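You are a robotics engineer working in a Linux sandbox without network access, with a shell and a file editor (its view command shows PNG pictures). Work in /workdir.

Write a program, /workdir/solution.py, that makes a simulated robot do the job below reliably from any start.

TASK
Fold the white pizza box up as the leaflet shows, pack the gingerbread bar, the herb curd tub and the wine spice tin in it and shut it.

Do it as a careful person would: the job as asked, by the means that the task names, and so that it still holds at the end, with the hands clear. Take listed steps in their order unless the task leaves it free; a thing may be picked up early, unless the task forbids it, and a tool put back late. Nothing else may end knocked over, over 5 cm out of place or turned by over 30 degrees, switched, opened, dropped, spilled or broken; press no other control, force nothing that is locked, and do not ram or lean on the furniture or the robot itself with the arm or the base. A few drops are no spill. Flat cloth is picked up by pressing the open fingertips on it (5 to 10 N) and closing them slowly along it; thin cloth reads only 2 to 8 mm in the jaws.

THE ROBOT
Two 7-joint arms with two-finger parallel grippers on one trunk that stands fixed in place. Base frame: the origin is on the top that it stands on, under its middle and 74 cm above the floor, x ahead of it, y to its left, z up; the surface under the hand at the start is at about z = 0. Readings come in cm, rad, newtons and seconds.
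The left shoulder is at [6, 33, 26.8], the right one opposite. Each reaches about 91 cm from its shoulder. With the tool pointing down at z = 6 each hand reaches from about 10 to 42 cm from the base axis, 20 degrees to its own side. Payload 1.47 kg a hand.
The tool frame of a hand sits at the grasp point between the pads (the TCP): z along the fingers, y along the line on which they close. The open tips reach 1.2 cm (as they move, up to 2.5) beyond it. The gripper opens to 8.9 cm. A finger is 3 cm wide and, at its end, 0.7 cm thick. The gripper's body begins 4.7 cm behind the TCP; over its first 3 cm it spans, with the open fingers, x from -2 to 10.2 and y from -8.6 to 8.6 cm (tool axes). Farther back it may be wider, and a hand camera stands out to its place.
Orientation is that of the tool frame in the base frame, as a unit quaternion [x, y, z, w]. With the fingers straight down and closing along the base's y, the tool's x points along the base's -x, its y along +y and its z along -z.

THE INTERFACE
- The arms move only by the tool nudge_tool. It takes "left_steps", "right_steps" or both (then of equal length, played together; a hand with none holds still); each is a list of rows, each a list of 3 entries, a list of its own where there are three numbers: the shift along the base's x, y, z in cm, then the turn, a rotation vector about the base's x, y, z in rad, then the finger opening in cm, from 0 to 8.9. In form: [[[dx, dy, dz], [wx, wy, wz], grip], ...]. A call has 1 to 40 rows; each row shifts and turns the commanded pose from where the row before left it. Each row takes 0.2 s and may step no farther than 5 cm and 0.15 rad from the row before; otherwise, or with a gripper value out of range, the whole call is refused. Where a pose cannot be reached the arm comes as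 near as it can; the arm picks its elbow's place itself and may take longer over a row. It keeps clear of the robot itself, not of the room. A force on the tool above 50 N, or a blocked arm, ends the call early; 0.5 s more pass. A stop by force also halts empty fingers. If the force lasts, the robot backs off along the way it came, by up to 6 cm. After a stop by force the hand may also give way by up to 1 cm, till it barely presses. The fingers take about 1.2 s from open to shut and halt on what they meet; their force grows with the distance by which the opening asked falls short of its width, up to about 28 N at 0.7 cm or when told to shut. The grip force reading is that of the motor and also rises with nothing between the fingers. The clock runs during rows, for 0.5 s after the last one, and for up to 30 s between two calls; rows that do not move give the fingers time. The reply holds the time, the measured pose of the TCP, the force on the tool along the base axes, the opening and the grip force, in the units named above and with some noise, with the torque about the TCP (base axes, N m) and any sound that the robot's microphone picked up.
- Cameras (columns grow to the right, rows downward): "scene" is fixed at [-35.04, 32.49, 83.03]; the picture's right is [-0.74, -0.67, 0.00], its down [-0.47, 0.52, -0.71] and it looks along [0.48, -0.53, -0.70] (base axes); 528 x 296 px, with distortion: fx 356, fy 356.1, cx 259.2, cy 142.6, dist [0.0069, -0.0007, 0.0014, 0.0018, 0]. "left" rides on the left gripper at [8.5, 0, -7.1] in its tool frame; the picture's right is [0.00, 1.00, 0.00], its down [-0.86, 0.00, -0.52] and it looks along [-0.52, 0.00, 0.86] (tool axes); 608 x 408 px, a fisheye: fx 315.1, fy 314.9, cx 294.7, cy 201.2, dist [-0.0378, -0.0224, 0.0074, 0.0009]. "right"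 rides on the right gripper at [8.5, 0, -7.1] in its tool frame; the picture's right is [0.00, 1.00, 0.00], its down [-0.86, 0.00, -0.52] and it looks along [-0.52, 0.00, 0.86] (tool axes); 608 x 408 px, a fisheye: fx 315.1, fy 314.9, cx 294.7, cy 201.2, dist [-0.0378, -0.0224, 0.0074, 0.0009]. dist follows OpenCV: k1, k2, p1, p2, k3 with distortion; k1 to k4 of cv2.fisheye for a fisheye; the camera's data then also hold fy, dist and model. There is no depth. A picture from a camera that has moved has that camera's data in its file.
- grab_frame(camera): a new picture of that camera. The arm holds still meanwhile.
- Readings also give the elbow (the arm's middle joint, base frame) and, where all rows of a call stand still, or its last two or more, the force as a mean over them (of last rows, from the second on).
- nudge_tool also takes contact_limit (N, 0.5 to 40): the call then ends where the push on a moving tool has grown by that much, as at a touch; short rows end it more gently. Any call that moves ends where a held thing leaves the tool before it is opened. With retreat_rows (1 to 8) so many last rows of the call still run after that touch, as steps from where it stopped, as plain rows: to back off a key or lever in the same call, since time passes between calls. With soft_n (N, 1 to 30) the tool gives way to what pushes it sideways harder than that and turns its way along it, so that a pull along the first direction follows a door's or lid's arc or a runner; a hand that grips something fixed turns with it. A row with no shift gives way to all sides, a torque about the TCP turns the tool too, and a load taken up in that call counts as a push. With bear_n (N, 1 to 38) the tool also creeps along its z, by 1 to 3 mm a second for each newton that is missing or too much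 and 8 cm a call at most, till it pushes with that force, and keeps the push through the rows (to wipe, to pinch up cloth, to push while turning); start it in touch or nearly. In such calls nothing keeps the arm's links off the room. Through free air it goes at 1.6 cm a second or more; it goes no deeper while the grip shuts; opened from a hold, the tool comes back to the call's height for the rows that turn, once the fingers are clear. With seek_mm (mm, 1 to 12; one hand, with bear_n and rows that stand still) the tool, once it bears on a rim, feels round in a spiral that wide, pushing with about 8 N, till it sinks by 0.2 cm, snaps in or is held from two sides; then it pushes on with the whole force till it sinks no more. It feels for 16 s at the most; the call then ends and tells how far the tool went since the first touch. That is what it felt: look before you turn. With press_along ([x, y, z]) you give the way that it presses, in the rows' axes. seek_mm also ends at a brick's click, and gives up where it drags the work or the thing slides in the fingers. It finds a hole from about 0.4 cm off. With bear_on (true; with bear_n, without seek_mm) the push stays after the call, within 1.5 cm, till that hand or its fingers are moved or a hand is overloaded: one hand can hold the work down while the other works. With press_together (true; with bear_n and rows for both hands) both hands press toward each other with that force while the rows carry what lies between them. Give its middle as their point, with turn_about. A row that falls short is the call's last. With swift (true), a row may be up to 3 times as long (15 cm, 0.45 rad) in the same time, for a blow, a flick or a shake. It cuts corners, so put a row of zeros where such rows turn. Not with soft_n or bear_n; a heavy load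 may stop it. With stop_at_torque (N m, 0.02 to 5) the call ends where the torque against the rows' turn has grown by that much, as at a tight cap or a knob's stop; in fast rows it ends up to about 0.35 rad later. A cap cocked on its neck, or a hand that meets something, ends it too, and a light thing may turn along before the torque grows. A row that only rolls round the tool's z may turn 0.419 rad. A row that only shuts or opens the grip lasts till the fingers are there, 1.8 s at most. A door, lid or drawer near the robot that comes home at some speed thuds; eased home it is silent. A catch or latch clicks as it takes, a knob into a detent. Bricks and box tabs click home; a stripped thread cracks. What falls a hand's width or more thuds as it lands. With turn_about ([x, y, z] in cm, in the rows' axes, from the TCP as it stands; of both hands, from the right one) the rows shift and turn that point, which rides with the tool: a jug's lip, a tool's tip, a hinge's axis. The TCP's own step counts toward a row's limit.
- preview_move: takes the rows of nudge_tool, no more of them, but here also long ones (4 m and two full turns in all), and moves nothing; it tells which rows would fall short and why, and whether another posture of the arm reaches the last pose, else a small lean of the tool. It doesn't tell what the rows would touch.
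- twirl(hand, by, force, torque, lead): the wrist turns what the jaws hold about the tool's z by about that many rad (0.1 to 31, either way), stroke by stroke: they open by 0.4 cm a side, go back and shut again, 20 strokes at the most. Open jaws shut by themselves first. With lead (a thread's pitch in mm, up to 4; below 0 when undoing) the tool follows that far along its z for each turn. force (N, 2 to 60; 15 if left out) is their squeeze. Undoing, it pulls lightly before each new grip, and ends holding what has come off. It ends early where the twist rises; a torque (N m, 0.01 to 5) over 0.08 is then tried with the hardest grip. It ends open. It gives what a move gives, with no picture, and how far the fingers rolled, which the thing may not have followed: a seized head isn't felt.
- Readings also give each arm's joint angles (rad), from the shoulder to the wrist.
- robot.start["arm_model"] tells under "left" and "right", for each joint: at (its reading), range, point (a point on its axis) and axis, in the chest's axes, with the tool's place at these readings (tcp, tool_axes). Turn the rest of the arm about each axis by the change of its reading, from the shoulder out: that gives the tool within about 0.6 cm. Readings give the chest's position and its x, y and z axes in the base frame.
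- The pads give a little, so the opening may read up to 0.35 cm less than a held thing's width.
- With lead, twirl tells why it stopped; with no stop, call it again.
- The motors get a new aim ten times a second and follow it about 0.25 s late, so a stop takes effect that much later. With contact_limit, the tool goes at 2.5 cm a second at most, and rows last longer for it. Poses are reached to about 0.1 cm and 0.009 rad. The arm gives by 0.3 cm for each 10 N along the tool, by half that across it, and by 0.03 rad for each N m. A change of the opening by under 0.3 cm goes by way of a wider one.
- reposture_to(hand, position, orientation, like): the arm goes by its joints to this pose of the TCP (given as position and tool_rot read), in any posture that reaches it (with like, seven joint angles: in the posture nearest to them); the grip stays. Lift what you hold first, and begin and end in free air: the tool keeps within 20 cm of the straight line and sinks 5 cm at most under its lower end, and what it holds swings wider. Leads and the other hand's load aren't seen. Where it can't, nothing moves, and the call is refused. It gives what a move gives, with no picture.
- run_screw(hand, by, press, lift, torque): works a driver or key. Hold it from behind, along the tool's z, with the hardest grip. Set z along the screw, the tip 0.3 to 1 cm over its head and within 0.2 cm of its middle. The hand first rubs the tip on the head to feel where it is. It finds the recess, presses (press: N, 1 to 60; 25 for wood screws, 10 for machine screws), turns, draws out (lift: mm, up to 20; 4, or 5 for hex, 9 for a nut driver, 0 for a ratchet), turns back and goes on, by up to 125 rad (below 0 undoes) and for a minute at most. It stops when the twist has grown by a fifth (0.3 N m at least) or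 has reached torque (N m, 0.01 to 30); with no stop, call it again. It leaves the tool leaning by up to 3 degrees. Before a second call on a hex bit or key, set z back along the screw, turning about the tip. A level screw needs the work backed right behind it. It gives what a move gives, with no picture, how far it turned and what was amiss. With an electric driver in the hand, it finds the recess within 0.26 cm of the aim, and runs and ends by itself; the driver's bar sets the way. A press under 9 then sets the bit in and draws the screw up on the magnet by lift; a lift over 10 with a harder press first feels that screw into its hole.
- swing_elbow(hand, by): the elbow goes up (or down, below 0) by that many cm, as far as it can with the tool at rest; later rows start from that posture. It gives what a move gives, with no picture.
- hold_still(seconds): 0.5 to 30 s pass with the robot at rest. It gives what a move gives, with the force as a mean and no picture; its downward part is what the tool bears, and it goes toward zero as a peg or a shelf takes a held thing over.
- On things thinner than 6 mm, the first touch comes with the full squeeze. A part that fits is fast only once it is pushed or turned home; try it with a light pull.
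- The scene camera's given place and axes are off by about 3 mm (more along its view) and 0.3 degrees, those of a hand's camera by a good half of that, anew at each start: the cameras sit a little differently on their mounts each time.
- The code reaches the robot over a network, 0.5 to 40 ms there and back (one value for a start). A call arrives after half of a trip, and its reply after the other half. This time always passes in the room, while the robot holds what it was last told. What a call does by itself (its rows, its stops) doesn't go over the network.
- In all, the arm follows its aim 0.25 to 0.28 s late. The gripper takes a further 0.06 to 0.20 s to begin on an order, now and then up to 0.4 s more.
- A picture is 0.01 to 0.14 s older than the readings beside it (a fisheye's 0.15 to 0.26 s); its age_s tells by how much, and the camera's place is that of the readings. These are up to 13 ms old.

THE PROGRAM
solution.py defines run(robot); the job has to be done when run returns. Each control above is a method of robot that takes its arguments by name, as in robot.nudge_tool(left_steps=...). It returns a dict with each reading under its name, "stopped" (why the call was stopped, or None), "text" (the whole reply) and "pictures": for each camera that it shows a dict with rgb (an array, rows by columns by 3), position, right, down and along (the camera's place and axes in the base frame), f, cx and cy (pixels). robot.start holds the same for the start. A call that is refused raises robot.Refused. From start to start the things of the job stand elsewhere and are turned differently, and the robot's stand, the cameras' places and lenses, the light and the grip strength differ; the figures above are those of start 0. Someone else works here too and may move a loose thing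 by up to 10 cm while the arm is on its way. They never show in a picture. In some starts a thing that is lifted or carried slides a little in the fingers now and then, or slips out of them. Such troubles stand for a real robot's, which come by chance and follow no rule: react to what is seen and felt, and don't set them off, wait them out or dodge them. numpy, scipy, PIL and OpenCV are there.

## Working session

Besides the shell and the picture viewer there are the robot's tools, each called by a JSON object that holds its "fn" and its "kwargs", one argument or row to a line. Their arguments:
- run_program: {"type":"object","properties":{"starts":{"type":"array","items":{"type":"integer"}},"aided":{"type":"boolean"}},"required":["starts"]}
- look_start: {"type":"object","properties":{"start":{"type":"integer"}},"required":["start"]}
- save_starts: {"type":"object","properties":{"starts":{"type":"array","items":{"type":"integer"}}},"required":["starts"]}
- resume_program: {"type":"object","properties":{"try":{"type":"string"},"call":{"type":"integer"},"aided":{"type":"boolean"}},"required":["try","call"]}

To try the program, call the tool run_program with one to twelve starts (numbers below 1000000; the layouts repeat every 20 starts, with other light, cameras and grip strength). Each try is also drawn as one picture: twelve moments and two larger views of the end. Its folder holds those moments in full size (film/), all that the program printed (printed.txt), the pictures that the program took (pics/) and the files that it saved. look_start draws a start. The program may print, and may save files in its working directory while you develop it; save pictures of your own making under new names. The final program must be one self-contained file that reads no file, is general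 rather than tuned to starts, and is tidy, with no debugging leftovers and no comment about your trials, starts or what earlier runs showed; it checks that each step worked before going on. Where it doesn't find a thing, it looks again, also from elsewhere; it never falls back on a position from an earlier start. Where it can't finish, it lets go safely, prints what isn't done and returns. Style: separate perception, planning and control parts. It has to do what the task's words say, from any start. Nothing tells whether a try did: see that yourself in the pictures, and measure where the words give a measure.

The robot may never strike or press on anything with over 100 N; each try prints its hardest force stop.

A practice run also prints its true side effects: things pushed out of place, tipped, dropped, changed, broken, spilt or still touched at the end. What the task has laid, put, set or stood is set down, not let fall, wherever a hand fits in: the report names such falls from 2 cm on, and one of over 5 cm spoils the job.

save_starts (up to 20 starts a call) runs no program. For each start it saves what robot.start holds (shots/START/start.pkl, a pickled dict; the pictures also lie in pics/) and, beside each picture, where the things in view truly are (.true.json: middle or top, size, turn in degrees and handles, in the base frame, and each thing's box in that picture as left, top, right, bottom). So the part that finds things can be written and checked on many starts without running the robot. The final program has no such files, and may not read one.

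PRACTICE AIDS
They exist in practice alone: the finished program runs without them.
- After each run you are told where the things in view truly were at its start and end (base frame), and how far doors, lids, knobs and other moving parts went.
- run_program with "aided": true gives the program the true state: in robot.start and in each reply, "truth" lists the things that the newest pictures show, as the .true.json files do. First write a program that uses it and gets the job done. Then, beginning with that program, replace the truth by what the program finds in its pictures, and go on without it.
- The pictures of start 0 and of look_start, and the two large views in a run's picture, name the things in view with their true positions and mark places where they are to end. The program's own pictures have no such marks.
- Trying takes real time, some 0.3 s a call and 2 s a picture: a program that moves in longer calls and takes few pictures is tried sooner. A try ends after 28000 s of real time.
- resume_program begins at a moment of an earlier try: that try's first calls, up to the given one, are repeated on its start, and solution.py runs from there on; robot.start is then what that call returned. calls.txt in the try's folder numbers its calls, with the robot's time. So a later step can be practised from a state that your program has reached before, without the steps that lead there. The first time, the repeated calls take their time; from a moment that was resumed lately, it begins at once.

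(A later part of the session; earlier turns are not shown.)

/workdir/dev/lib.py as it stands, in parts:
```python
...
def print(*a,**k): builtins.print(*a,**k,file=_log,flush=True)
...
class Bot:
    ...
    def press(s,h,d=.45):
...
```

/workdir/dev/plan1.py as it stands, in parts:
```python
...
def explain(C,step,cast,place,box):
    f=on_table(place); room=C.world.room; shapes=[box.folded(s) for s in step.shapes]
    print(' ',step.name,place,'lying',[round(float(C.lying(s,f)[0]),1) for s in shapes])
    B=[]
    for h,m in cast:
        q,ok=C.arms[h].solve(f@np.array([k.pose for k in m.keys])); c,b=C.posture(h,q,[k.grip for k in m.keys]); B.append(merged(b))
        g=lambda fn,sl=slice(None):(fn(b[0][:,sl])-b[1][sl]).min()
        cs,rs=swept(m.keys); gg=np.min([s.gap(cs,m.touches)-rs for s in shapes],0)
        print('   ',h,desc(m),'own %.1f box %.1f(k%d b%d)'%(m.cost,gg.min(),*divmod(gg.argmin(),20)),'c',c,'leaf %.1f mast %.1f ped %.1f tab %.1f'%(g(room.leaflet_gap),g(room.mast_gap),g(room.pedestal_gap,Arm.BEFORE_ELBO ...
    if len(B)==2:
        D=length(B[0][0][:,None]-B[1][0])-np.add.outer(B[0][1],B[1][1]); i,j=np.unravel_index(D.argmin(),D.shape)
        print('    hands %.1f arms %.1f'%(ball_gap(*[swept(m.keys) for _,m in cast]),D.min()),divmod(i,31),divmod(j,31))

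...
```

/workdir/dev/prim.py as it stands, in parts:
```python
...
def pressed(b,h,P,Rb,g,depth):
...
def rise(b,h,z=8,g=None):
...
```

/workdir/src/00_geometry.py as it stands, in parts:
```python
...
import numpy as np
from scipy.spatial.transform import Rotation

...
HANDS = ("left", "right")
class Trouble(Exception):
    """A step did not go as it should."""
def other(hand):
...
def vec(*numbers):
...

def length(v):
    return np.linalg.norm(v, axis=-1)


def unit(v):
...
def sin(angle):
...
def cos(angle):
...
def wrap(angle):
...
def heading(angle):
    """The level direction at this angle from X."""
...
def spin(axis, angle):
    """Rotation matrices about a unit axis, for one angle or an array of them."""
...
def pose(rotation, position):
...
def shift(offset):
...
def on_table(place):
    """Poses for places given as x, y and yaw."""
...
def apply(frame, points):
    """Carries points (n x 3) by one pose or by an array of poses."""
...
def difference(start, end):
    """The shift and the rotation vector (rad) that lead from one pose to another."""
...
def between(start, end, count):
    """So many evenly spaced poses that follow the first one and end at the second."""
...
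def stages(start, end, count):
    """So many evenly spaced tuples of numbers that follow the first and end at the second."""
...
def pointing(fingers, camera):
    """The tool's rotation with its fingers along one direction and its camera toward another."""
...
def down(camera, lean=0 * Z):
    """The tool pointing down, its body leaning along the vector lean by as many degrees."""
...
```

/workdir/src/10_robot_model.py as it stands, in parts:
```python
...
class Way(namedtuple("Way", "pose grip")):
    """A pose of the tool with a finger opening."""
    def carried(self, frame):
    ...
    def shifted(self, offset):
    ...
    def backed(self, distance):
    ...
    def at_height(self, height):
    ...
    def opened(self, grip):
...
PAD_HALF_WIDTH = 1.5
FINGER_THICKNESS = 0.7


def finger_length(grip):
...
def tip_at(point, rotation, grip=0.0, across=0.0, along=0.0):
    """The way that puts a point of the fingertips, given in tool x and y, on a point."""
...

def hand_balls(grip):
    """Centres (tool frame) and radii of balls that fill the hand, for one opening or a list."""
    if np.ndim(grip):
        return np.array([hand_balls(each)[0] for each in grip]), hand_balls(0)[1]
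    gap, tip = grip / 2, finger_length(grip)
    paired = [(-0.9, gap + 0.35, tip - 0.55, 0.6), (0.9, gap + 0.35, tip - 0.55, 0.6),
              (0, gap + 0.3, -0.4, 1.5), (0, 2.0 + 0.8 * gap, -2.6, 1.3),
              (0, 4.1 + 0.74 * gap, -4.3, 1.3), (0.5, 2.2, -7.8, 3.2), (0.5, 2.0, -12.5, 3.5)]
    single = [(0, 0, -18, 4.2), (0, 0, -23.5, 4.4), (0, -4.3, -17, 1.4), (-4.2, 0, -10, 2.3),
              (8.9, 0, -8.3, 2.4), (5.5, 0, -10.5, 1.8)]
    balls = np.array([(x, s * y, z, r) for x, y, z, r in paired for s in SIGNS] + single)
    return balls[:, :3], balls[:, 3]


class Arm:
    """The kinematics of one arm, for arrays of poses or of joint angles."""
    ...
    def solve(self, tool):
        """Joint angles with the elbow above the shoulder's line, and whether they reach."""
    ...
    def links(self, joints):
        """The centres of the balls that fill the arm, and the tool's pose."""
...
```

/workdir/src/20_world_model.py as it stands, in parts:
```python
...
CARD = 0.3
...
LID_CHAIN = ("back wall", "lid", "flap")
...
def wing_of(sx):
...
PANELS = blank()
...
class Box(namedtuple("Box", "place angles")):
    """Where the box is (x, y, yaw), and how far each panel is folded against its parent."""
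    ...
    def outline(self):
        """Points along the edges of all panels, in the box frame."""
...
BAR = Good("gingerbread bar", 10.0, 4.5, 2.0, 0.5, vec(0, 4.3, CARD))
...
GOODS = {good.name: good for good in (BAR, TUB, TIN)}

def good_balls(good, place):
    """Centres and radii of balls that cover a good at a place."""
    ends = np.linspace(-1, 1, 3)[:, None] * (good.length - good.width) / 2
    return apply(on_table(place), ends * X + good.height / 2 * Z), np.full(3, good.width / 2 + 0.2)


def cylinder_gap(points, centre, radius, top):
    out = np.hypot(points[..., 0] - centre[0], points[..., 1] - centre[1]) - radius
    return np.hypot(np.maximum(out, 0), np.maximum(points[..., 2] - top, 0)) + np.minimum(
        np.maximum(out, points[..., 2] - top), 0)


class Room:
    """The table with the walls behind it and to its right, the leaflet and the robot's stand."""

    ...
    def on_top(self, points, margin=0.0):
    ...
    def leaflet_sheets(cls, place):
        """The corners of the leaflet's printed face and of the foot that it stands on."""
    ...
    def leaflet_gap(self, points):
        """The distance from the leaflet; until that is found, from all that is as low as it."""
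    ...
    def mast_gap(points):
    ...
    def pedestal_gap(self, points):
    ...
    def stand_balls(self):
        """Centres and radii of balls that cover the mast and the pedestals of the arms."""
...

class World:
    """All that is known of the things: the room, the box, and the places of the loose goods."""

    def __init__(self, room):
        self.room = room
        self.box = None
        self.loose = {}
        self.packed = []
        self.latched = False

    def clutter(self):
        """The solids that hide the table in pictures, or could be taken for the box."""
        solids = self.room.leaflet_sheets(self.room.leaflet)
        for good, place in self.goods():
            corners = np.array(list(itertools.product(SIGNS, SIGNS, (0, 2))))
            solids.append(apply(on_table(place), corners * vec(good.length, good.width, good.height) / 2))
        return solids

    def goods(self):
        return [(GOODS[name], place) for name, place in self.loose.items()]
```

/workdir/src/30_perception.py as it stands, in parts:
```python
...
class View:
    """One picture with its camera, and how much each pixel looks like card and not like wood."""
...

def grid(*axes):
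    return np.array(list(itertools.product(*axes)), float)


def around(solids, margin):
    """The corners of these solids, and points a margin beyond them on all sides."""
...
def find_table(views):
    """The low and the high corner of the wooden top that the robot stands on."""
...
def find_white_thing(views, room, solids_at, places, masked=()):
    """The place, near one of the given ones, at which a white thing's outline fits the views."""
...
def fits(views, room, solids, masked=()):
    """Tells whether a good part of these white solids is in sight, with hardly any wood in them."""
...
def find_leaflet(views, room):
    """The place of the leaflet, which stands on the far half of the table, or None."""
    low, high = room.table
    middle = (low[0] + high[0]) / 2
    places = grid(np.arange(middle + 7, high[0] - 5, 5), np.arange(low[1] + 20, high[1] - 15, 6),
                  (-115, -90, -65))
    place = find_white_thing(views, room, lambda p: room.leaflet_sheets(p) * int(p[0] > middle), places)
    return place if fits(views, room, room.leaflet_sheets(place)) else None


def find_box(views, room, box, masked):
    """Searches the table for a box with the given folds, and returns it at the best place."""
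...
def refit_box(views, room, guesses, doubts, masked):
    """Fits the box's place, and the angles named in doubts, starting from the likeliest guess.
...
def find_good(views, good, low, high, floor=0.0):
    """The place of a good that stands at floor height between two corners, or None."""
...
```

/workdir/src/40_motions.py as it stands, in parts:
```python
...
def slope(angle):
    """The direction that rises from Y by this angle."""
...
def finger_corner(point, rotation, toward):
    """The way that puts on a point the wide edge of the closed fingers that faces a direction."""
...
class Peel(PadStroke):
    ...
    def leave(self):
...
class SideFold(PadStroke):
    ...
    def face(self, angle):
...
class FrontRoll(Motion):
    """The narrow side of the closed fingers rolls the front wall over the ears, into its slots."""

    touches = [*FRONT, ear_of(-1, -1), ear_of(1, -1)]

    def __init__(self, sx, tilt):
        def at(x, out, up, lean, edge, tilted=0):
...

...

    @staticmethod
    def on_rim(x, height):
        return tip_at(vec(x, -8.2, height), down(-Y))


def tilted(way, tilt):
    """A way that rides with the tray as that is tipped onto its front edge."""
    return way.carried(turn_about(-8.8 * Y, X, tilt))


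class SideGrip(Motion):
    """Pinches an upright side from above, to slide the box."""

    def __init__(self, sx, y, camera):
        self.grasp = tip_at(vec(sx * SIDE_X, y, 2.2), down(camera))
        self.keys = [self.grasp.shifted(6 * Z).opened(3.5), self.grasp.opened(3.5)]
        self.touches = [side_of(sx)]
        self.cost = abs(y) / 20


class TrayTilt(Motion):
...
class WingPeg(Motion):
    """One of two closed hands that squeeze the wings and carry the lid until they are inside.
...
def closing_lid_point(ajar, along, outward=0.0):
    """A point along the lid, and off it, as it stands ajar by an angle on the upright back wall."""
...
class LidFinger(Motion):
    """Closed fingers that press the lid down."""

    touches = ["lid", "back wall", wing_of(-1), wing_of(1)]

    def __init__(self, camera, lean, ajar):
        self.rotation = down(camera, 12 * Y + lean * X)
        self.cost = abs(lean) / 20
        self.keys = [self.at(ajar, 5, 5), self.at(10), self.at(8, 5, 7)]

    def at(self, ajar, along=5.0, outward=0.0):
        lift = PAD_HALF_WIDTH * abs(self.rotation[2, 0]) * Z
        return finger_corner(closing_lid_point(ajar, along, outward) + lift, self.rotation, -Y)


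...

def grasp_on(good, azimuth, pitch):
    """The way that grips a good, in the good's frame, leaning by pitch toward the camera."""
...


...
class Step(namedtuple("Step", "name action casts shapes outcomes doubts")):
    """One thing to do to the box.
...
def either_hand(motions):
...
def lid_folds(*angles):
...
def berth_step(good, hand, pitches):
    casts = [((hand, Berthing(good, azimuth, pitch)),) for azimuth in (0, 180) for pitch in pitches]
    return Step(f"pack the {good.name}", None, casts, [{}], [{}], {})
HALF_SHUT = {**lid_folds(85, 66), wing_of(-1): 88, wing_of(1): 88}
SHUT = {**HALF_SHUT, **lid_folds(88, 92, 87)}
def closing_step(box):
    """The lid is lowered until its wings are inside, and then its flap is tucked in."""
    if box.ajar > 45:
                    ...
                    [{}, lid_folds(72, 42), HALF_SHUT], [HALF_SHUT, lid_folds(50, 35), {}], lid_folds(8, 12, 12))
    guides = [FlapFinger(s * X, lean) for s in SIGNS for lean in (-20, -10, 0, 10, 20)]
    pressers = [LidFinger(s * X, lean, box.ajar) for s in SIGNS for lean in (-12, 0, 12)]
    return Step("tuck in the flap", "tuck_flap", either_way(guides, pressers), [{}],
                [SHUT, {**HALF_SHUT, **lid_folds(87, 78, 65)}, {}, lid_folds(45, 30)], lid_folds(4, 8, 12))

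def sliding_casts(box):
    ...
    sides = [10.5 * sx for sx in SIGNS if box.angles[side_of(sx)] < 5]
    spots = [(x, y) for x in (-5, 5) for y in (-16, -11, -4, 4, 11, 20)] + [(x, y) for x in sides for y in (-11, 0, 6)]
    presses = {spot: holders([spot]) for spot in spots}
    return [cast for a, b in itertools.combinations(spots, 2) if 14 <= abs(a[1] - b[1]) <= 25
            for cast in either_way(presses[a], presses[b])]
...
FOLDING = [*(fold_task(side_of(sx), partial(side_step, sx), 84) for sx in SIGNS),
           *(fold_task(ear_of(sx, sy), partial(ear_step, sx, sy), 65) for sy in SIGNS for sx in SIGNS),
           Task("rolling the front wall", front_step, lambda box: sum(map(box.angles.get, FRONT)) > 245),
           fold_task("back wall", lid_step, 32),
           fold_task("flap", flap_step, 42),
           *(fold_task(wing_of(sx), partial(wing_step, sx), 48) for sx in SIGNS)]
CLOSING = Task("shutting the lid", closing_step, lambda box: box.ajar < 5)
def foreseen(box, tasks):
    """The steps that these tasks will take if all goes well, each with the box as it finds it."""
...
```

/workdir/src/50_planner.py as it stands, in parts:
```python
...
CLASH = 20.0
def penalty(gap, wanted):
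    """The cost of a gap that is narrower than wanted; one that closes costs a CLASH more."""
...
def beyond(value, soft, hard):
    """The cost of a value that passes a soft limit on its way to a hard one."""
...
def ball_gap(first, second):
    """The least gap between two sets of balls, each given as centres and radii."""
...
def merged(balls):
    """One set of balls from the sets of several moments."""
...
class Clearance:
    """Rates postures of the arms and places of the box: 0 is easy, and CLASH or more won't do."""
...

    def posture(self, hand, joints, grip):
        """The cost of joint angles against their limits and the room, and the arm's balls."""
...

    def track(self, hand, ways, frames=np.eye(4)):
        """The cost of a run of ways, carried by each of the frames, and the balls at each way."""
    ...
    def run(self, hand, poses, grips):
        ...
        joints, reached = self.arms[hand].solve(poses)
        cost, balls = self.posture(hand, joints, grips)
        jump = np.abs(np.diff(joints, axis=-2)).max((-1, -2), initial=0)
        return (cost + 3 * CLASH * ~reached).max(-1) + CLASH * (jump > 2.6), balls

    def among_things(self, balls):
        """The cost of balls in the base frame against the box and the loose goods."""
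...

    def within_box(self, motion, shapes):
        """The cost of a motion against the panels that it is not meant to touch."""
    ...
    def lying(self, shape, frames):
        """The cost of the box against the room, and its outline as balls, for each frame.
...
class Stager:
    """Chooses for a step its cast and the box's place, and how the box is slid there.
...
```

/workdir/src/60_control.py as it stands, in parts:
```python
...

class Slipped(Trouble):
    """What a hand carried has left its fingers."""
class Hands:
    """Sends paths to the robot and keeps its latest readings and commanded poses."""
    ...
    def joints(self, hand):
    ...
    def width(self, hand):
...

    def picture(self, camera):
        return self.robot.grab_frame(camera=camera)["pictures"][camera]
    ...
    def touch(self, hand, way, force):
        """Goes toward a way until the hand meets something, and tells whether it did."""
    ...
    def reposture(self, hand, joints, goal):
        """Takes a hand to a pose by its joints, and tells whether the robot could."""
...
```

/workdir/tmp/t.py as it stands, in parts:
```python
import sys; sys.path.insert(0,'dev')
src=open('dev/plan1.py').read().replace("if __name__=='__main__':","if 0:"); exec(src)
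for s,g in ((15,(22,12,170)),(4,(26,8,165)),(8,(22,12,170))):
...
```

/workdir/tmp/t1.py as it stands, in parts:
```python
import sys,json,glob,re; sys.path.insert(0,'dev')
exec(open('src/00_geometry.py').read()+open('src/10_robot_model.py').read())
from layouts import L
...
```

```bash
cd /workdir; python3 - <<'E'
def edit(p):
    global s,path
    path=p; s=open(p).read()
def save(): open(path,'w').write(s)
def rep(a,b):
    global s
    assert s.count(a)==1,(s.count(a),a); s=s.replace(a,b)

edit('src/40_motions.py')
a=s.index('def grasp_on'); b=s.index('# ====',a)
s=s[:a]+'''def grasp_on(good, pitch):
    """The way that grips a good, in the good's frame, leaning by pitch toward the camera."""
    height = max(good.grasp_height, 0.3 + PAD_HALF_WIDTH * abs(sin(pitch)))
    point = height * Z + (height - good.height / 2) * np.tan(np.radians(pitch)) * X
    return tip_at(point, down(X, pitch * X), good.width)


class Berthing(Motion):
    """Sets a good down at its berth in the box."""

    def __init__(self, good, turn, pitch):
        grasp = grasp_on(good, pitch).carried(pose(spin(Z, turn), good.berth)).opened(good.width + 0.8)
        self.keys = [grasp.shifted(7 * Z), grasp]
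        self.cost = abs(pitch) / 30


'''+s[b:]
rep('''Berthing(good, azimuth, pitch)),) for azimuth in (0, 180)''','''Berthing(good, turn, pitch)),) for turn in (0, 180)''')
rep('''for y in (-11, 0, 6)]''','''for y in (-11, -5, 0, 6)]''')
rep('''if 14 <= abs(a[1] - b[1]) <= 25''','''if 11 <= abs(a[1] - b[1]) <= 24''')
save()

edit('src/20_world_model.py')
a=s.index('def good_balls'); b=s.index('def cylinder_gap')
s=s[:a]+'''def good_balls(good, place):
    """Centres and radii of balls that cover a good at a place."""
    ends = np.linspace(-1, 1, 3)[:, None] * (good.length - good.width) / 2
    return apply(on_table(place), ends * X + good.height / 2 * Z), np.full(3, good.width / 2 + 0.2)


def good_rim(good):
    """Points round the underside of a good, in its own frame."""
    if good is BAR:
        return grid(np.linspace(-0.5, 0.5, 5) * good.length, (-good.width / 2, good.width / 2), [0])
    return np.array([heading(angle) for angle in range(0, 360, 45)]) * good.width / 2


'''+s[b:]
a=s.index('class World')
s=s[:a]+'''class World:
    """All that is known of the things: the room, the box, and the places of the loose goods."""

    def __init__(self, room):
        self.room = room
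        self.box = None
        self.loose = {}
        self.packed = []

    def goods(self, but=None):
        return [(GOODS[name], place) for name, place in self.loose.items() if GOODS[name] is not but]

    def berth_of(self, good):
        return np.r_[apply(self.box.frame, good.berth[None])[0, :2], self.box.place[2]]

    def clutter(self):
        """The solids that hide the table or the box in pictures, or could be taken for the box."""
        solids = self.room.leaflet_sheets(self.room.leaflet)
        for good, place in self.goods() + [(good, self.berth_of(good)) for good in self.packed]:
            rim = 1.1 * good_rim(good)
            solids.append(apply(on_table(place), np.vstack([rim, rim + (good.height + CARD) * Z])))
        return solids
'''
save()

edit('src/30_perception.py')
rep('''def grid(*axes):
    return np.array(list(itertools.product(*axes)), float)


''','')
rep('''    place = find_white_thing(views, room, lambda p: room.leaflet_sheets(p) * int(p[0] > middle), places)
''','''    place = find_white_thing(views, room, lambda p: room.leaflet_sheets(p) if p[0] > middle else [], places)
''')
save()
edit('src/00_geometry.py')
rep('''def length(v):''','''def grid(*axes):
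    return np.array(list(itertools.product(*axes)), float)


def length(v):''')
save()

edit('src/10_robot_model.py')
rep('''def hand_balls(grip):''','''def viewing(eye, target, top):
    """The way that puts the hand camera at eye, with a target a little above its picture's middle."""
    along = unit(target - eye)
    top = unit(top - along * (top @ along))
    rotation = pointing(cos(18) * along + sin(18) * top, top)
    return Way(pose(rotation, eye - rotation @ CAMERA_MOUNT), 0.0)


def hand_balls(grip):''')
rep('FINGER_THICKNESS = 0.7\n','FINGER_THICKNESS = 0.7\nCAMERA_MOUNT = (8.5, 0, -7.1)\n')
save()

edit('src/50_planner.py')
a=s.index('    def posture('); b=s.index('    def track(')
s=s[:a]+'''    @staticmethod
    def strain(joints):
        """The cost of joints near their limits, and of a wrist that is nearly straight."""
        _, _, _, elbow, roll, pitch, turn = np.moveaxis(np.abs(joints), -1, 0)
        return (beyond(elbow, 2.85, 3.08) + beyond(roll, 1.7, 2.4) + beyond(turn, 2.6, 2.95)
                + beyond(pitch, 0.5, 0.2) + beyond(pitch, 2.1, 2.6))

    def in_room(self, hand, balls):
        """The cost of an arm's balls against the room and the robot's own stand."""
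        (centres, radii), room = balls, self.world.room

        def gap(distance, part=slice(None)):
            return (distance(centres[..., part, :]) - radii[part]).min(-1)

        return (beyond(length((centres[..., Arm.WRIST, :] - self.arms[hand].shoulder)[..., :2]), 14, 9)
                + penalty(gap(room.leaflet_gap), 2) + penalty(gap(room.wall_gap), 2)
                + penalty(gap(room.mast_gap), 1.5) + penalty(gap(room.pedestal_gap, Arm.BEFORE_ELBOW), 1.5)
                + penalty(gap(lambda points: points[..., 2], Arm.BEHIND_FINGERS), 1))

'''+s[b:]
rep('''        cost, balls = self.posture(hand, joints, grips)
        jump = np.abs(np.diff(joints, axis=-2)).max((-1, -2), initial=0)
        return (cost + 3 * CLASH * ~reached).max(-1) + CLASH * (jump > 2.6), balls
''','''        balls = self.arms[hand].balls(joints, grips)
        cost = self.strain(joints) + self.in_room(hand, balls) + 3 * CLASH * ~reached
        jump = np.abs(np.diff(joints, axis=-2)).max((-1, -2), initial=0)
        return cost.max(-1) + CLASH * (jump > 2.6), balls
''')
a=s.index('    def among_things('); b=s.index('    def within_box(')
s=s[:a]+'''    def box_gap(self, balls):
        (centres, radii), box = balls, self.world.box
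        if box is None:
            return np.full(centres.shape[:-2], np.inf)
        return (box.gap(apply(np.linalg.inv(box.frame), centres)) - radii).min(-1)

    def among_things(self, balls, but=None):
        """The cost of balls against the box and the loose goods, leaving out one of these."""
        return penalty(self.box_gap(balls), 1) + sum(
            penalty(ball_gap(balls, good_balls(*each)), 0.8) for each in self.world.goods(but))

'''+s[b:]
s+='''

Route = namedtuple("Route", "cost lift joints drop")
Pick = namedtuple("Pick", "cost hand yaw pitch")
Carry = namedtuple("Carry", "cost hand grasp path release")


class Router:
    """Finds the ways of one hand through the air, past the balls of the other arm."""

    LOW, HIGH = 3.2, 6.0

    def __init__(self, clearance):
        self.clearance, self.world, self.arms = clearance, clearance.world, clearance.arms

    def _passing(self, hand, balls, obstacle, but=None):
        return (self.clearance.in_room(hand, balls) + self.clearance.among_things(balls, but)
                + penalty(ball_gap(balls, obstacle), 2.5))

    def routes(self, hand, joints, start, goal, obstacle):
        """Routes, the best first: straight to lift, by the joints to drop, and straight to goal."""
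        arm, grip = self.arms[hand], max(start.grip, goal.grip)
        outward = np.sign(arm.shoulder[1]) * Y

        def legs(end):
            yield 0.0, end, arm.solve(end.pose)[0]
            for offset in (8 * Z, 18 * Z, 8 * Z + 12 * outward, 10 * Z - 8 * X, 10 * Z + 8 * X):
                poses = between(end.pose, end.shifted(offset).pose, 4)
                cost, balls = self.clearance.run(hand, poses, grip)
                cost += 0.05 * length(offset) + self._passing(hand, balls, obstacle).max()
                yield cost, end.shifted(offset), arm.solve(poses[-1])[0]

        routes = []
        for (up, lift, first), (down_, drop, last) in itertools.product(list(legs(start)), list(legs(goal))):
            path = np.linspace(joints if lift is start else first, last, 17)[1:-1]
            tips = arm.links(path)[1][:, :3, 3]
            a, b = lift.pose[:3, 3], drop.pose[:3, 3]
            off_line = length(tips[:, None] - np.linspace(a, b, 20)).min(1).max()
            costs = self._passing(hand, arm.balls(path, grip), obstacle)
            cost = (up + down_ + costs.max() + costs.mean() + beyond(off_line, 15, 20) / 4
                    + beyond(min(a[2], b[2]) - tips[:, 2].min(), 3, 5) / 4)
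            routes.append(Route(cost, lift, last, drop))
        return sorted(routes, key=lambda route: route.cost)

    def viewpoint(self, hand, target, obstacle):
        """A way from which the hand's camera looks down on a target from the hand's own side."""
        side = np.sign(self.arms[hand].shoulder[1])
        offsets = grid((0, -5, 5, 10, 16), (22, 16, 10, 0, -10), (45, 52))
        ways = [viewing(target + offset * (1, side, 1), target, -side * Y) for offset in offsets]
        costs, (centres, radii) = self.clearance.run(hand, np.array([[way.pose] for way in ways]), 0)
        costs = costs + self._passing(hand, (centres[:, 0], radii + 1.5), obstacle)
        return ways[np.argmin(costs + 0.1 * length(offsets - offsets[0]))]

    def picks(self, good):
        """The ways to take hold of a good where it stands, the best first."""
        place, picks = self.world.loose[good.name], []
        yaws = place[2] + (vec(0, 180) if good is BAR else np.arange(0, 360, 15))
        frames = on_table(grid(place[:1], place[1:2], yaws))
        for hand, pitch in itertools.product(HANDS, (0, -12, 12, -24, 24)):
            grasp = grasp_on(good, pitch).opened(good.width + 2.5)
            costs, balls = self.clearance.track(hand, [grasp.shifted(7 * Z), grasp], frames)
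            costs = costs + self.clearance.among_things(merged(balls), good) + abs(pitch) / 30
            costs += 0.02 * length(place[:2] - self.arms[hand].shoulder[:2])
            picks += [Pick(cost, hand, yaw, pitch) for cost, yaw in zip(costs, yaws)]
        return sorted(picks)

    def parking_spots(self, good, needed):
        """Free spots far out on the good's side of the table, clear of the needed balls."""
        room, place = self.world.room, self.world.loose[good.name]
        spots = grid(np.arange(14, 55, 4), np.sign(place[1]) * np.arange(24, 62, 4), [0])
        balls = spots[:, None] + Z, vec(good.length / 2)
        others = [good_balls(*each) for each in self.world.goods(good)]
        others += [self.clearance.lying(self.world.box, self.world.box.frame)[1], room.stand_balls(), *needed]
        gaps = np.min([ball_gap(balls, each) for each in others] + [room.leaflet_gap(spots) - 8], 0)
        reach = np.min([length(spots - arm.shoulder * (1, 1, 0)) for arm in self.arms.values()], 0)
        costs = (penalty(gaps / 3, 2) + CLASH * ~room.on_top(spots, 8) + beyond(reach, 28, 20)
                 + 0.1 * np.maximum(52 - np.abs(spots[:, 1]), 0) + 0.02 * length(spots[:, :2] - place[:2]))
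        return spots[np.argsort(costs)[:4]]

    def carry(self, good, picks, goals, floor, obstacles):
        """The best way to carry a good to one of the goals; it is lifted no higher than needed."""
        return min((self._carry(good, pick, goal, floor, obstacles[pick.hand]) for pick in picks for goal in goals),
                   key=lambda carry: carry.cost)

    def _carry(self, good, pick, goal, floor, obstacle):
        start = np.r_[self.world.loose[good.name][:2], pick.yaw]
        share, turn = np.linspace(0, 1, 25)[:, None], wrap(goal[2] - pick.yaw)
        bows = grid((0, -7, 7, 14, 22), (0, -8, 8), (turn, turn - np.copysign(360, turn)))
        paths = start + share * (goal - start) * (1, 1, 0) + bows[:, None] * np.hstack(
            [np.sin(np.pi * share)] * 2 + [np.clip(1.5 * share - 0.1, 0, 1)])
        frames, grasp = shift(self.LOW * Z) @ on_table(paths), grasp_on(good, pick.pitch)
        rim = good_rim(good)
        near = self.clearance.box_gap((apply(frames, rim), 0)) < 2.5
        frames[..., 2, 3] += (self.HIGH - self.LOW) * maximum_filter1d(near, 3, axis=1)
        costs, balls = self.clearance.run(pick.hand, frames @ grasp.pose, good.width)
        load, room = apply(frames, rim), self.world.room
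        passing = (self._passing(pick.hand, balls, obstacle, good) + penalty(self.clearance.box_gap((load, 0)), 0.7)
                   + penalty(np.minimum.reduce([room.leaflet_gap(load), room.mast_gap(load),
                                                room.pedestal_gap(load)]).min(-1), 2))
        costs = pick.cost + costs + passing.max(1) + np.abs(bows) @ (0.03, 0.03, 0.005) + 0.1 * near.sum(1)
        best = costs.argmin()
        return Carry(costs[best], pick.hand, grasp.carried(on_table(start)),
                     [grasp.carried(frame).opened(0) for frame in frames[best]],
                     grasp.carried(shift(floor * Z) @ on_table(paths[best, -1])))
'''
save()
edit('src/00_geometry.py')
rep('from scipy.spatial','from scipy.ndimage import maximum_filter1d\nfrom scipy.spatial')
save()

edit('dev/plan1.py')
rep("c,b=C.posture(h,q,[k.grip for k in m.keys])","b=C.arms[h].balls(q,[k.grip for k in m.keys]); c=C.strain(q)+C.in_room(h,b)")
save()
E
cat >> src/60_control.py <<'E'


class Pilot:
    """Takes the hands through free air, one at a time."""

    def __init__(self, hands, router):
        self.hands, self.router, self.arms = hands, router, router.arms

    def balls(self, hand):
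        return self.arms[hand].balls(self.hands.joints(hand), self.hands.width(hand))

    def routes(self, hand, goal):
        return self.router.routes(hand, self.hands.joints(hand), self.hands.aim[hand], goal, self.balls(other(hand)))

    def go(self, hand, goal):
        """Goes to a way, and first sends the other hand aside if that is in the way."""
        offset, turn = difference(self.hands.aim[hand].pose, goal.pose)
        if length(offset) > 0.3 or length(turn) > 0.02:
            routes = self.routes(hand, goal)
            if routes[0].cost > CLASH / 2 and self.hands.pose(other(hand))[2, 3] > 30:
                self._follow(other(hand), self.routes(other(hand), self.aside(other(hand))))
                routes = self.routes(hand, goal)
            self._follow(hand, routes)
        self._straight(hand, goal)

    def aside(self, hand):
        return self.router.viewpoint(hand, self.arms[hand].shoulder * (0, 0.5, 0) + 24 * X, self.balls(other(hand)))

    def _follow(self, hand, routes):
        for route in routes[:8]:
            if route.cost > 3 * CLASH:
                break
            self._straight(hand, route.lift)
            if self.hands.reposture(hand, route.joints, route.drop.pose):
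                return
        raise Trouble(f"there is no free way for the {hand} hand")

    def _straight(self, hand, goal):
        aim = self.hands.aim[hand]
        if length(difference(aim.pose, goal.pose)[0]) > 0.3:
            self.hands.move({hand: [goal]})
        elif aim.grip != goal.grip:
            self.hands.move({hand: [aim.opened(goal.grip)]})

    def let_go(self):
        """Frees both hands from whatever they touch, and draws them back along their fingers."""
        for hand in HANDS:
            way = Way(self.hands.pose(hand), self.hands.aim[hand].grip)
            if way.pose[2, 3] > 32:
                continue
            if self.hands.width(hand) > way.grip + 0.15:
                way = way.opened(min(self.hands.width(hand) + 2, 8.9))
                self.hands.move({hand: [way]}, settle=4)
            self.hands.move({hand: [way.backed(7)]}, step=1)


class Work:
    """The actions on the box. Each begins and ends with the hands hovering at their motions.

    An action raises Trouble where it cannot go on, and tells whether the result felt right.
    """

    def __init__(self, hands, world):
        self.hands, self.world = hands, world

    def move(self, paths, step=3.0, settle=0, **options):
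        frame = self.world.box.frame
        self.hands.move({hand: [way.carried(frame) for way in path] for hand, path in paths.items()},
                        step, settle, **options)

    def force(self, hand):
        return self.hands.force(hand) @ self.world.box.frame[:3, :3]

    def way(self, hand):
        return self.hands.aim[hand].carried(np.linalg.inv(self.world.box.frame))

    def approach(self, hand, way):
        self.move({hand: [way]}, step=0.5, contact_limit=10)

    def withdraw(self, *roles):
        self.move({hand: [motion.keys[0].opened(self.hands.aim[hand].grip)] for hand, motion in roles}, step=1.5)

    def hold(self, hand, press, force, brace=None):
        """Presses the card down; braced, the fingers lean against a push that is to come."""
        self.approach(hand, press.contact.shifted(0.5 * Z))
        inward = apply(np.linalg.inv(self.world.box.frame), self.hands.shoulder(hand)[None])[0]
        inward = unit((inward - press.contact.pose[:3, 3]) * (1, 1, 0))
        depth = force / 55
        for _ in range(5):
            self.move({hand: [press.contact.shifted(depth * (0.3 * inward - Z))]}, step=0.12, settle=2)
            felt = self.force(hand)
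            if felt[2] > 0.87 * force:
                break
            depth += min((force - felt[2]) / 35, 0.5)
        else:
            raise Trouble("the holding hand finds nothing to press on")
        if brace is not None:
            self.move({hand: [self.way(hand).shifted(GIVE * (felt @ brace + 7) * brace)]}, settle=2)

    def pinch(self, hand, way, thickest):
        self.approach(hand, way.opened(self.hands.aim[hand].grip))
        self.move({hand: [way]})
        if not 0.12 < self.hands.width(hand) < thickest:
            raise Trouble("the fingers did not close on the card")

    def unpinch(self, hand, opening):
        self.move({hand: [self.way(hand).opened(opening)]})

    def slide(self, slide):
        """Takes the box through the slide's places."""
        frames = on_table(slide.places)
        if len(slide.cast) == 1:
            (hand, grip), = slide.cast
            self.pinch(hand, grip.grasp, 0.6)
            self.hands.move({hand: [grip.grasp.carried(frame) for frame in frames]}, step=1.5)
            self.world.box = Box(slide.places[-1], self.world.box.angles)
            self.unpinch(hand, 3)
        else:
            self.move({hand: [press.contact.shifted(0.4 * Z)] for hand, press in slide.cast}, 0.5, contact_limit=10)
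            self.move({hand: [press.contact.shifted(-0.2 * Z)] for hand, press in slide.cast}, 0.1, settle=2)
            self._drag(slide.cast, frames)
            self.world.box = Box(slide.places[-1], self.world.box.angles)
        self.hands.move({hand: [self.hands.aim[hand].shifted(7 * Z)] for hand, _ in slide.cast})

    def _drag(self, cast, frames):
        for first in range(1, len(frames), 6):
            self.hands.move({hand: [press.contact.carried(frame).at_height(self.hands.aim[hand].pose[2, 3])
                                    for frame in frames[first:first + 6]] for hand, press in cast}, 0.7, bear_n=9)

    def peel(self, worker, helper):
        hand, peel = worker
        self.hold(*helper, 2.2 * peel.push, peel.outward)
        self.move({hand: peel.lift(*self._seat(hand, peel))})
        lifted = length(self.force(hand)) > 3
        self.move({hand: peel.leave() + peel.keys[-1:]})
        self.withdraw(helper)
        return lifted

    def _seat(self, hand, peel):
        """Feels for the pose in which the pad pushes on the edge, just off the table."""
        self.approach(hand, peel.at(peel.start, 0.5, peel.grip))
        for up in np.arange(0.03, -0.6, -0.07):
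            self.move({hand: [peel.at(peel.start, up, peel.grip)]}, step=0.15, settle=2)
            if self.force(hand)[2] > 1.5:
                break
        up += self.force(hand)[2] / 35 + 0.1
        out = peel.reach - 0.6 * GIVE * peel.push
        for _ in range(8):
            self.move({hand: [peel.at(out, up, peel.grip)]}, step=0.3, settle=2)
            felt = self.force(hand)
            missing = peel.push - felt @ peel.outward
            if felt[2] > 2:
                up += (felt[2] - 0.7) / 45
            elif abs(missing) > 2:
                out -= GIVE * missing
            else:
                return out, up
            if out < peel.reach - 2.2:
                break
        raise Trouble("the finger does not find the edge of the card")

    def fold_side(self, worker, helper):
        hand, fold = worker
        self.hold(*helper, 31, fold.outward)
        self.approach(hand, fold.rise[0])
        self.move({hand: fold.rise}, step=0.6, settle=2)
        angle = 158
        while 2 < (felt := length(self.force(hand))) < 21 and angle < 200:
            angle += np.clip(0.6 * (23 - felt), 2, 7)
            self.move({hand: [fold.face(angle)]}, step=0.2, settle=2)
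        self.move({hand: [fold.face(a) for a in (160, 140, 125, 110, 95, 80)] + fold.keys[-1:]}, step=1)
        self.withdraw(helper)
        return felt > 2

    def fold_ear(self, worker, helper):
        hand, ear = worker
        self.hold(*helper, 12)
        self.approach(hand, ear.swing[0])
        self.move({hand: ear.swing}, step=1, settle=2)
        folded = length(self.force(hand)) > 1
        self.move({hand: ear.release + ear.keys[-1:]}, step=1.5)
        self.withdraw(helper)
        return folded

    def roll_front(self, worker, helper):
        hand, roll = worker
        self.hold(*helper, 24)
        self.approach(hand, roll.rise[0])
        self.move({hand: roll.rise + roll.roll}, step=0.6)
        clicks = self.hands.clicks
        for way in roll.shove:
            self.move({hand: [way]}, step=0.3, settle=2)
            if length(self.force(hand)) > 22:
                break
        self.move({hand: roll.leave + [roll.on_rim(0, 7)]}, step=1)
        self.move({hand: [roll.on_rim(0, 5.7), roll.on_rim(0, 4.8)]}, step=0.5, settle=2)
        self.move({hand: roll.keys[-1:]})
        self.withdraw(helper)
        return self.hands.clicks > clicks

    def lift_lid(self, worker, helper):
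        (hand, grip), (holder, tray) = worker, helper
        self.pinch(holder, tray.grasp, 1.4)
        self.move({holder: [tilted(tray.grasp, tilt) for tilt in np.linspace(0, tray.TILT, 5)]}, settle=2)
        self.pinch(hand, grip.grasp, 0.6)
        lowering = stages((tray.TILT, 0, *grip.capture), (0, -0.8, *grip.stances[0]), 8)
        self.move({holder: [tilted(tray.grasp, tilt) for tilt, *_ in lowering],
                   hand: [tilted(grip.at(stance, slack), tilt) for tilt, slack, *stance in lowering]})
        self.unpinch(holder, 3.5)
        self.move({holder: [tray.above, tray.above.opened(0), tray.press.contact.backed(7)]})
        self.hold(holder, tray.press, 22)
        self._bend(hand, grip, grip.stances, -0.8)
        self.withdraw((holder, tray.press))
        return True

    def bend_lid(self, worker, helper):
        hand, grip = worker
        self.hold(*helper, 22)
        self.pinch(hand, grip.grasp, 0.6)
        self._bend(hand, grip, [grip.capture, *grip.stances], 0.0)
        self.withdraw(helper)
        return True

    def _bend(self, hand, grip, stances, slack):
        """Leads the pinched flap through stances, giving way to any pull along the lid."""
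        for start, end in zip(stances, stances[1:]):
            self.move({hand: [grip.at(stance, slack) for stance in stages(start, end, 6)]}, settle=2)
            slack += GIVE * self.force(hand) @ slope(end[0] + end[1])
            if self.hands.width(hand) < 0.12:
                raise Trouble("the flap has slipped out of the fingers")
        self.unpinch(hand, 4)
        self.move({hand: grip.keys[-1:]})

    def fold_wing(self, worker, helper):
        hand, wing = worker
        self.hold(*helper, 15)
        self.pinch(hand, wing.grasp, 0.6)
        self.move({hand: wing.roll}, settle=2)
        held = self.hands.width(hand) > 0.12
        self.move({hand: wing.release})
        self.unpinch(hand, 2.5)
        self.move({hand: wing.keys[-1:]})
        self.withdraw(helper)
        return held

    def lower_lid(self, *pegs):
        self.move({hand: [peg.beside] for hand, peg in pegs}, step=0.5, contact_limit=10)
        self.move({hand: [peg.at(peg.start)] for hand, peg in pegs}, step=0.5, settle=2)
        stances = [pegs[0][1].start, *WingPeg.STANCES]
        for start, end in zip(stances, stances[1:]):
            self.move({hand: [peg.at(stance) for stance in stages(start, end, 5)] for hand, peg in pegs}, settle=2)
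            if blocked := max(self.force(hand)[2] for hand, _ in pegs) > 12:
                break
        self.move({hand: [peg.at(end, 9.8)] for hand, peg in pegs}, step=0.5, settle=2)
        self.move({hand: [peg.at(end, 9.8).shifted(7 * Z)] for hand, peg in pegs})
        return not blocked

    def tuck_flap(self, worker, helper):
        (hand, guide), (presser, lid) = worker, helper
        self.move({presser: [lid.at(lid.ajar, 5, 1), lid.at(22)]}, step=0.4, settle=2)
        self.approach(hand, guide.at(22, 25, 0.6))
        self.move({hand: [guide.at(22, droop) for droop in range(35, 86, 10)]}, step=0.5, settle=2)
        for angles in ((20, 18, 16), (14, 12, 10)):
            self.move({presser: [lid.at(ajar) for ajar in angles],
                       hand: [guide.at(ajar, 88) for ajar in angles]}, settle=2)
            if blocked := self.force(presser)[2] > 15:
                break
        away = self.way(hand).shifted(-2.8 * Y)
        self.move({hand: [away, away.shifted(7 * Z - 2 * Y)]}, step=1)
        self.move({presser: lid.keys[-1:]}, step=1)
        return not blocked

    def press_lid(self, worker):
        hand, lid = worker
        for ajar in (8, 4, 0):
            self.move({hand: [lid.at(ajar, 0.1)]}, step=0.5, settle=2)
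            if blocked := self.force(hand)[2] > 12:
                break
        self.withdraw(worker)
        return not blocked

    def take(self, good, carry):
        """Grips a good that stands right under the open fingers."""
        hand = carry.hand
        self.hands.move({hand: [carry.grasp.opened(self.hands.aim[hand].grip)]}, step=0.5, contact_limit=8)
        self.hands.move({hand: [carry.grasp.opened(0)]}, settle=2)
        if abs(self.hands.width(hand) - good.width) > 0.6:
            raise Trouble(f"the fingers did not close on the {good.name}")

    def bring(self, good, carry):
        """Carries the gripped good, sets it down by touch and lets go of it."""
        hand = self.hands.carrying = carry.hand
        try:
            self.hands.move({hand: carry.path}, step=2)
            if self.hands.width(hand) < good.width - 0.8:
                raise Slipped(f"the {good.name} is no longer in the fingers")
            self.hands.touch(hand, carry.release.shifted(-0.3 * Z).opened(0), 3)
        finally:
            self.hands.carrying = None
        way = self.hands.aim[hand].opened(good.width + 0.8)
        self.hands.move({hand: [way]}, settle=2)
        self.hands.move({hand: [way.shifted(7 * Z)]}, step=1.5)
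E
python3 - <<'E'
def edit(p):
    global s,path
    path=p; s=open(p).read()
def save(): open(path,'w').write(s)
def rep(a,b):
    global s
    assert s.count(a)==1,(s.count(a),a); s=s.replace(a,b)
edit('/workdir/src/60_control.py')
rep('''class Slipped(Trouble):''','''GIVE = 0.07  # cm that an arm yields sideways for each newton


class Slipped(Trouble):''')
rep('''    def picture(self, camera):''','''    def shoulder(self, hand):
        return np.add(self.robot.start["chest position"], self.robot.start["arm_model"][hand]["point"][0])

    def rest(self):
        """Waits until no picture can be older than the last move."""
        self.reading = self.robot.hold_still(seconds=0.5)

    def picture(self, camera):''')
save()
edit('/workdir/src/40_motions.py')
rep('''        self.cost = abs(lean) / 20
        self.keys = [self.at(ajar, 5, 5), self.at(10), self.at(8, 5, 7)]

    def at(self, ajar, along=5.0, outward=0.0):
        lift = PAD_HALF_WIDTH * abs(self.rotation[2, 0]) * Z
        return finger_corner(closing_lid_point(ajar, along, outward) + lift, self.rotation, -Y)
''','''        self.ajar, self.along, self.cost = ajar, along, abs(lean) / 20
        self.keys = [self.at(ajar, 5), self.at(min(ajar, 10)), self.at(8, 7)]

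    def at(self, ajar, off=0.0):
        lift = PAD_HALF_WIDTH * abs(self.rotation[2, 0]) * Z
        return finger_corner(closing_lid_point(ajar, self.along, off) + lift, self.rotation, -Y)
''')
rep('def __init__(self, camera, lean, ajar):','def __init__(self, camera, lean, ajar, along):')
rep('touches = ["lid", "back wall", wing_of(-1), wing_of(1)]','touches = [*LID_CHAIN, wing_of(-1), wing_of(1)]')
rep('''    guides = [FlapFinger''','''    if box.ajar < 14 and box.angles["flap"] > 78:
        pressers = [LidFinger(camera, lean, box.ajar, 12) for camera in (X, -X) for lean in (-12, 0, 12)]
        return Step("press the lid shut", "press_lid", either_hand(pressers), [{}], [SHUT, {}], lid_folds(4, 6))
    guides = [FlapFinger''')
rep('LidFinger(s * X, lean, box.ajar) for','LidFinger(s * X, lean, box.ajar, 5) for')
rep('''                [SHUT, {**HALF_SHUT, **lid_folds(87, 78, 65)}, {}, lid_folds(45, 30)], lid_folds(4, 8, 12))''','''                [lid_folds(87, 83, 87), lid_folds(87, 75, 62), {}, lid_folds(45, 30)], lid_folds(4, 8, 8))''')
rep('"""The lid is lowered until its wings are inside, and then its flap is tucked in."""','"""The lid is lowered until its wings are inside, its flap is tucked in, and it is pressed."""')
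save()
edit('/workdir/src/60_control.py')
rep('lid.at(lid.ajar, 5, 1)','lid.at(lid.ajar, 1)')
save()
E
cat > src/70_job.py <<'E'


# ======================================================================================
# The job
# ======================================================================================

class Lookout:
    """Takes pictures and keeps the world up to date with them."""

    def __init__(self, hands, pilot, world):
        self.hands, self.pilot, self.world = hands, pilot, world

    def views(self, pictures):
        parts = [self.pilot.balls(hand) for hand in HANDS] + [self.world.room.stand_balls()]
        centres, radii = (np.concatenate(part) for part in zip(*parts))
        return [View(picture, (centres, radii + 0.4)) for picture in pictures]

    def snap(self, cameras):
        self.hands.rest()
        return self.views([self.hands.picture(camera) for camera in cameras])

    def view_from_above(self, target):
        """Both hands go where they see a target from their own sides."""
        pilot = self.pilot
        first = max(HANDS, key=lambda hand: self.hands.pose(hand)[2, 3])
        if self.hands.pose(first)[2, 3] > 32 > self.hands.pose(other(first))[2, 3]:
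            first = other(first)
        for hand in (first, other(first)):
            pilot.go(hand, pilot.router.viewpoint(hand, target, pilot.balls(other(hand))))
        return self.snap([*HANDS, "scene"])

    def survey(self):
        """Finds the table, the leaflet, the flat blank and the goods."""
        room, hands = self.world.room, self.hands
        room.table = find_table(self.views(hands.robot.start["pictures"].values()))
        hands.move({hand: [hands.aim[hand].at_height(max(35, hands.pose(hand)[2, 3])).opened(0)] for hand in HANDS})
        for hand in sorted(HANDS, key=lambda hand: abs(hands.pose(hand)[1, 3])):
            self.pilot.go(hand, self.pilot.router.viewpoint(hand, 24 * X, self.pilot.balls(other(hand))))
        views = []
        for target in (24 * X, 30 * X + 10 * Y, 30 * X - 10 * Y):
            views += self.view_from_above(target)
            room.leaflet = find_leaflet(views, room)
            if room.leaflet is not None:
                break
        else:
            raise Trouble("the leaflet is not to be seen")
        self.spot_goods(views)
        self.world.box = find_box(views, room, Box(np.zeros(3), dict.fromkeys(PANELS, 0.0)), self.world.clutter())
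        self.inspect()
        for good in GOODS.values():
            if good.name not in self.world.loose:
                self.search(good)

    def inspect(self, outcomes=({},), doubts=()):
        """Measures the box from above; it may have any of the folds in outcomes."""
        world, room = self.world, self.world.room
        guesses = [world.box.folded(outcome) for outcome in outcomes]
        for offset in (0 * X, 6 * X + 6 * Y, -6 * Y):
            middle = apply(guesses[0].frame, guesses[0].outline()).mean(0) * (1, 1, 0)
            views = self.view_from_above(middle + offset)
            self.spot_goods(views)
            box = refit_box(views[:2], room, guesses, dict(doubts), world.clutter())
            if not fits(views[:2], room, box.solids(), world.clutter()):
                guesses = [find_box(views, room, guess, world.clutter()) for guess in guesses]
                box = refit_box(views[:2], room, guesses, dict(doubts), world.clutter())
            if fits(views[:2], room, box.solids(), world.clutter()):
                world.box = box
                return views
        raise Trouble("the box does not look as it should")

    def confirm_box(self):
        """Makes sure, with the hands over it, that the box has stayed where it was."""
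        world = self.world
        seen = refit_box(self.snap([*HANDS, "scene"]), world.room, [world.box], {}, world.clutter())
        offset = seen.place - world.box.place
        if length(offset[:2]) > 1.0 or abs(offset[2]) > 3:
            raise Trouble("the box has been moved")

    def spot_goods(self, views):
        for good in GOODS.values():
            if good not in self.world.packed:
                last = self.world.loose.get(good.name)
                corners = self.world.room.table if last is None else (last[:2] - 12, last[:2] + 12)
                place = find_good(views, good, *corners)
                if place is not None:
                    self.world.loose[good.name] = place

    def search(self, good):
        """Looks for a good all over the table."""
        self.world.loose.pop(good.name, None)
        for x, y in ((24, 0), (26, 28), (26, -28), (12, 12), (12, -40), (40, 0), (40, 40), (40, -45)):
            self.spot_goods(self.view_from_above(vec(x, y, 0)))
            if good.name in self.world.loose:
                return
        raise Trouble(f"the {good.name} is not to be found")


class Job:
    """Does the leaflet's tasks in their order, and packs the goods before the last one."""

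    TRIES = 6

    def __init__(self, robot):
        self.hands = Hands(robot)
        arms = {hand: Arm(robot.start["arm_model"][hand], np.array(robot.start["chest position"])) for hand in HANDS}
        self.world = World(Room(None, [arm.shoulder for arm in arms.values()]))
        clearance = Clearance(self.world, arms)
        self.stager, self.router = Stager(clearance), Router(clearance)
        self.pilot, self.work = Pilot(self.hands, self.router), Work(self.hands, self.world)
        self.lookout = Lookout(self.hands, self.pilot, self.world)
        self.tasks = [*FOLDING, CLOSING]

    def undone(self):
        names = [task.name for task in self.tasks]
        packing = [f"packing the {good.name}" for good in GOODS.values() if good not in self.world.packed]
        return names[:-1] + packing + names[-1:]

    def run(self):
        self.lookout.survey()
        while self.tasks:
            if self.tasks[0] is CLOSING:
                for good in GOODS.values():
                    self.pack(good)
            self.achieve(self.tasks[0])
            self.tasks.pop(0)

    def achieve(self, task):
        for _ in range(self.TRIES):
            step = task.next_step(self.world.box)
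            later = foreseen(self.world.box.folded(step.outcomes[0]), self.tasks)
            if self.attempt(step, later) and task.done(self.world.box):
                return
        raise Trouble(f"{task.name} does not succeed")

    def attempt(self, step, later):
        """Does a step and looks at the result; tells whether it felt right."""
        outcomes, doubts, felt_right = [{}], {}, False
        try:
            cast = self.stage(step, later).cast
            self.hover(cast)
            outcomes, doubts = step.outcomes, step.doubts
            felt_right = getattr(self.work, step.action)(*cast)
        except Trouble as trouble:
            print(f"Could not {step.name}: {trouble}.")
            self.pilot.let_go()
        self.lookout.inspect(outcomes, doubts)
        return felt_right

    def stage(self, step, later):
        """Clears the goods away and slides the box until a step can be done, and gives its plan."""
        slides = 0
        for _ in range(8):
            plan = self.stager.plan(step, later, slides == 0)
            if plan.cost > CLASH and slides in (1, 2):
                plan = self.stager.plan(step, later, True)
            if plan.cost > 2 * CLASH:
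                break
            if plan.in_the_way:
                self.park(plan.in_the_way[0], plan.balls)
            elif plan.slide:
                self.hover(plan.slide.cast)
                self.work.slide(plan.slide)
                slides += 1
            else:
                return plan
            self.lookout.inspect()
        raise Trouble("there is no room for it")

    def hover(self, cast):
        for hand, motion in reversed(cast):
            self.pilot.go(hand, motion.keys[0].carried(self.world.box.frame))
        self.lookout.confirm_box()

    def park(self, good, needed):
        goals = [spot + yaw * Z for spot in self.router.parking_spots(good, needed) for yaw in (0, 90, 180, 270)]
        self.transfer(good, goals, 0.0)

    def pack(self, good):
        for _ in range(self.TRIES):
            try:
                picks = self.router.picks(good)
                pitches = {pick.pitch for pick in picks if pick.hand == picks[0].hand and pick.cost < picks[0].cost + 2}
                self.stage(berth_step(good, picks[0].hand, pitches), foreseen(self.world.box, self.tasks))
                self.transfer(good, [self.world.berth_of(good) + turn * Z for turn in (0, 180)], CARD)
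            except Trouble as trouble:
                print(f"Could not pack the {good.name}: {trouble}.")
                self.pilot.let_go()
            self.lookout.inspect()
            if good.name in self.world.loose and length((self.world.loose[good.name] - self.world.berth_of(good))[:2]) < 1.2:
                del self.world.loose[good.name]
                self.world.packed.append(good)
                return
        raise Trouble(f"the {good.name} does not get into the box")

    def transfer(self, good, goals, floor):
        """Carries a good to the handiest of some places, after a close look at it."""
        world, pilot = self.world, self.pilot
        picks = self.router.picks(good)
        picks = [pick for pick in picks[:12] if pick.cost < picks[0].cost + 3]
        for _ in range(3):
            carry = self.router.carry(good, picks, goals, floor, {hand: pilot.balls(other(hand)) for hand in HANDS})
            pilot.go(carry.hand, carry.grasp.shifted(7 * Z).opened(good.width + 2.5))
            last = world.loose[good.name]
            place = find_good(self.lookout.snap([carry.hand]), good, last[:2] - 5, last[:2] + 5)
            if place is None:
                self.lookout.search(good)
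                raise Trouble("it has been moved")
            world.loose[good.name] = place
            break
        self.work.take(good, carry)
        self.work.bring(good, carry)
        world.loose[good.name] = goals[0]


def run(robot):
    job = Job(robot)
    try:
        job.run()
    except (Trouble, robot.Refused) as trouble:
        print(f"Stopped, as {trouble}. Not done: {', '.join(job.undone())}.")
        job.pilot.let_go()
E
```

```text
(no output)
```

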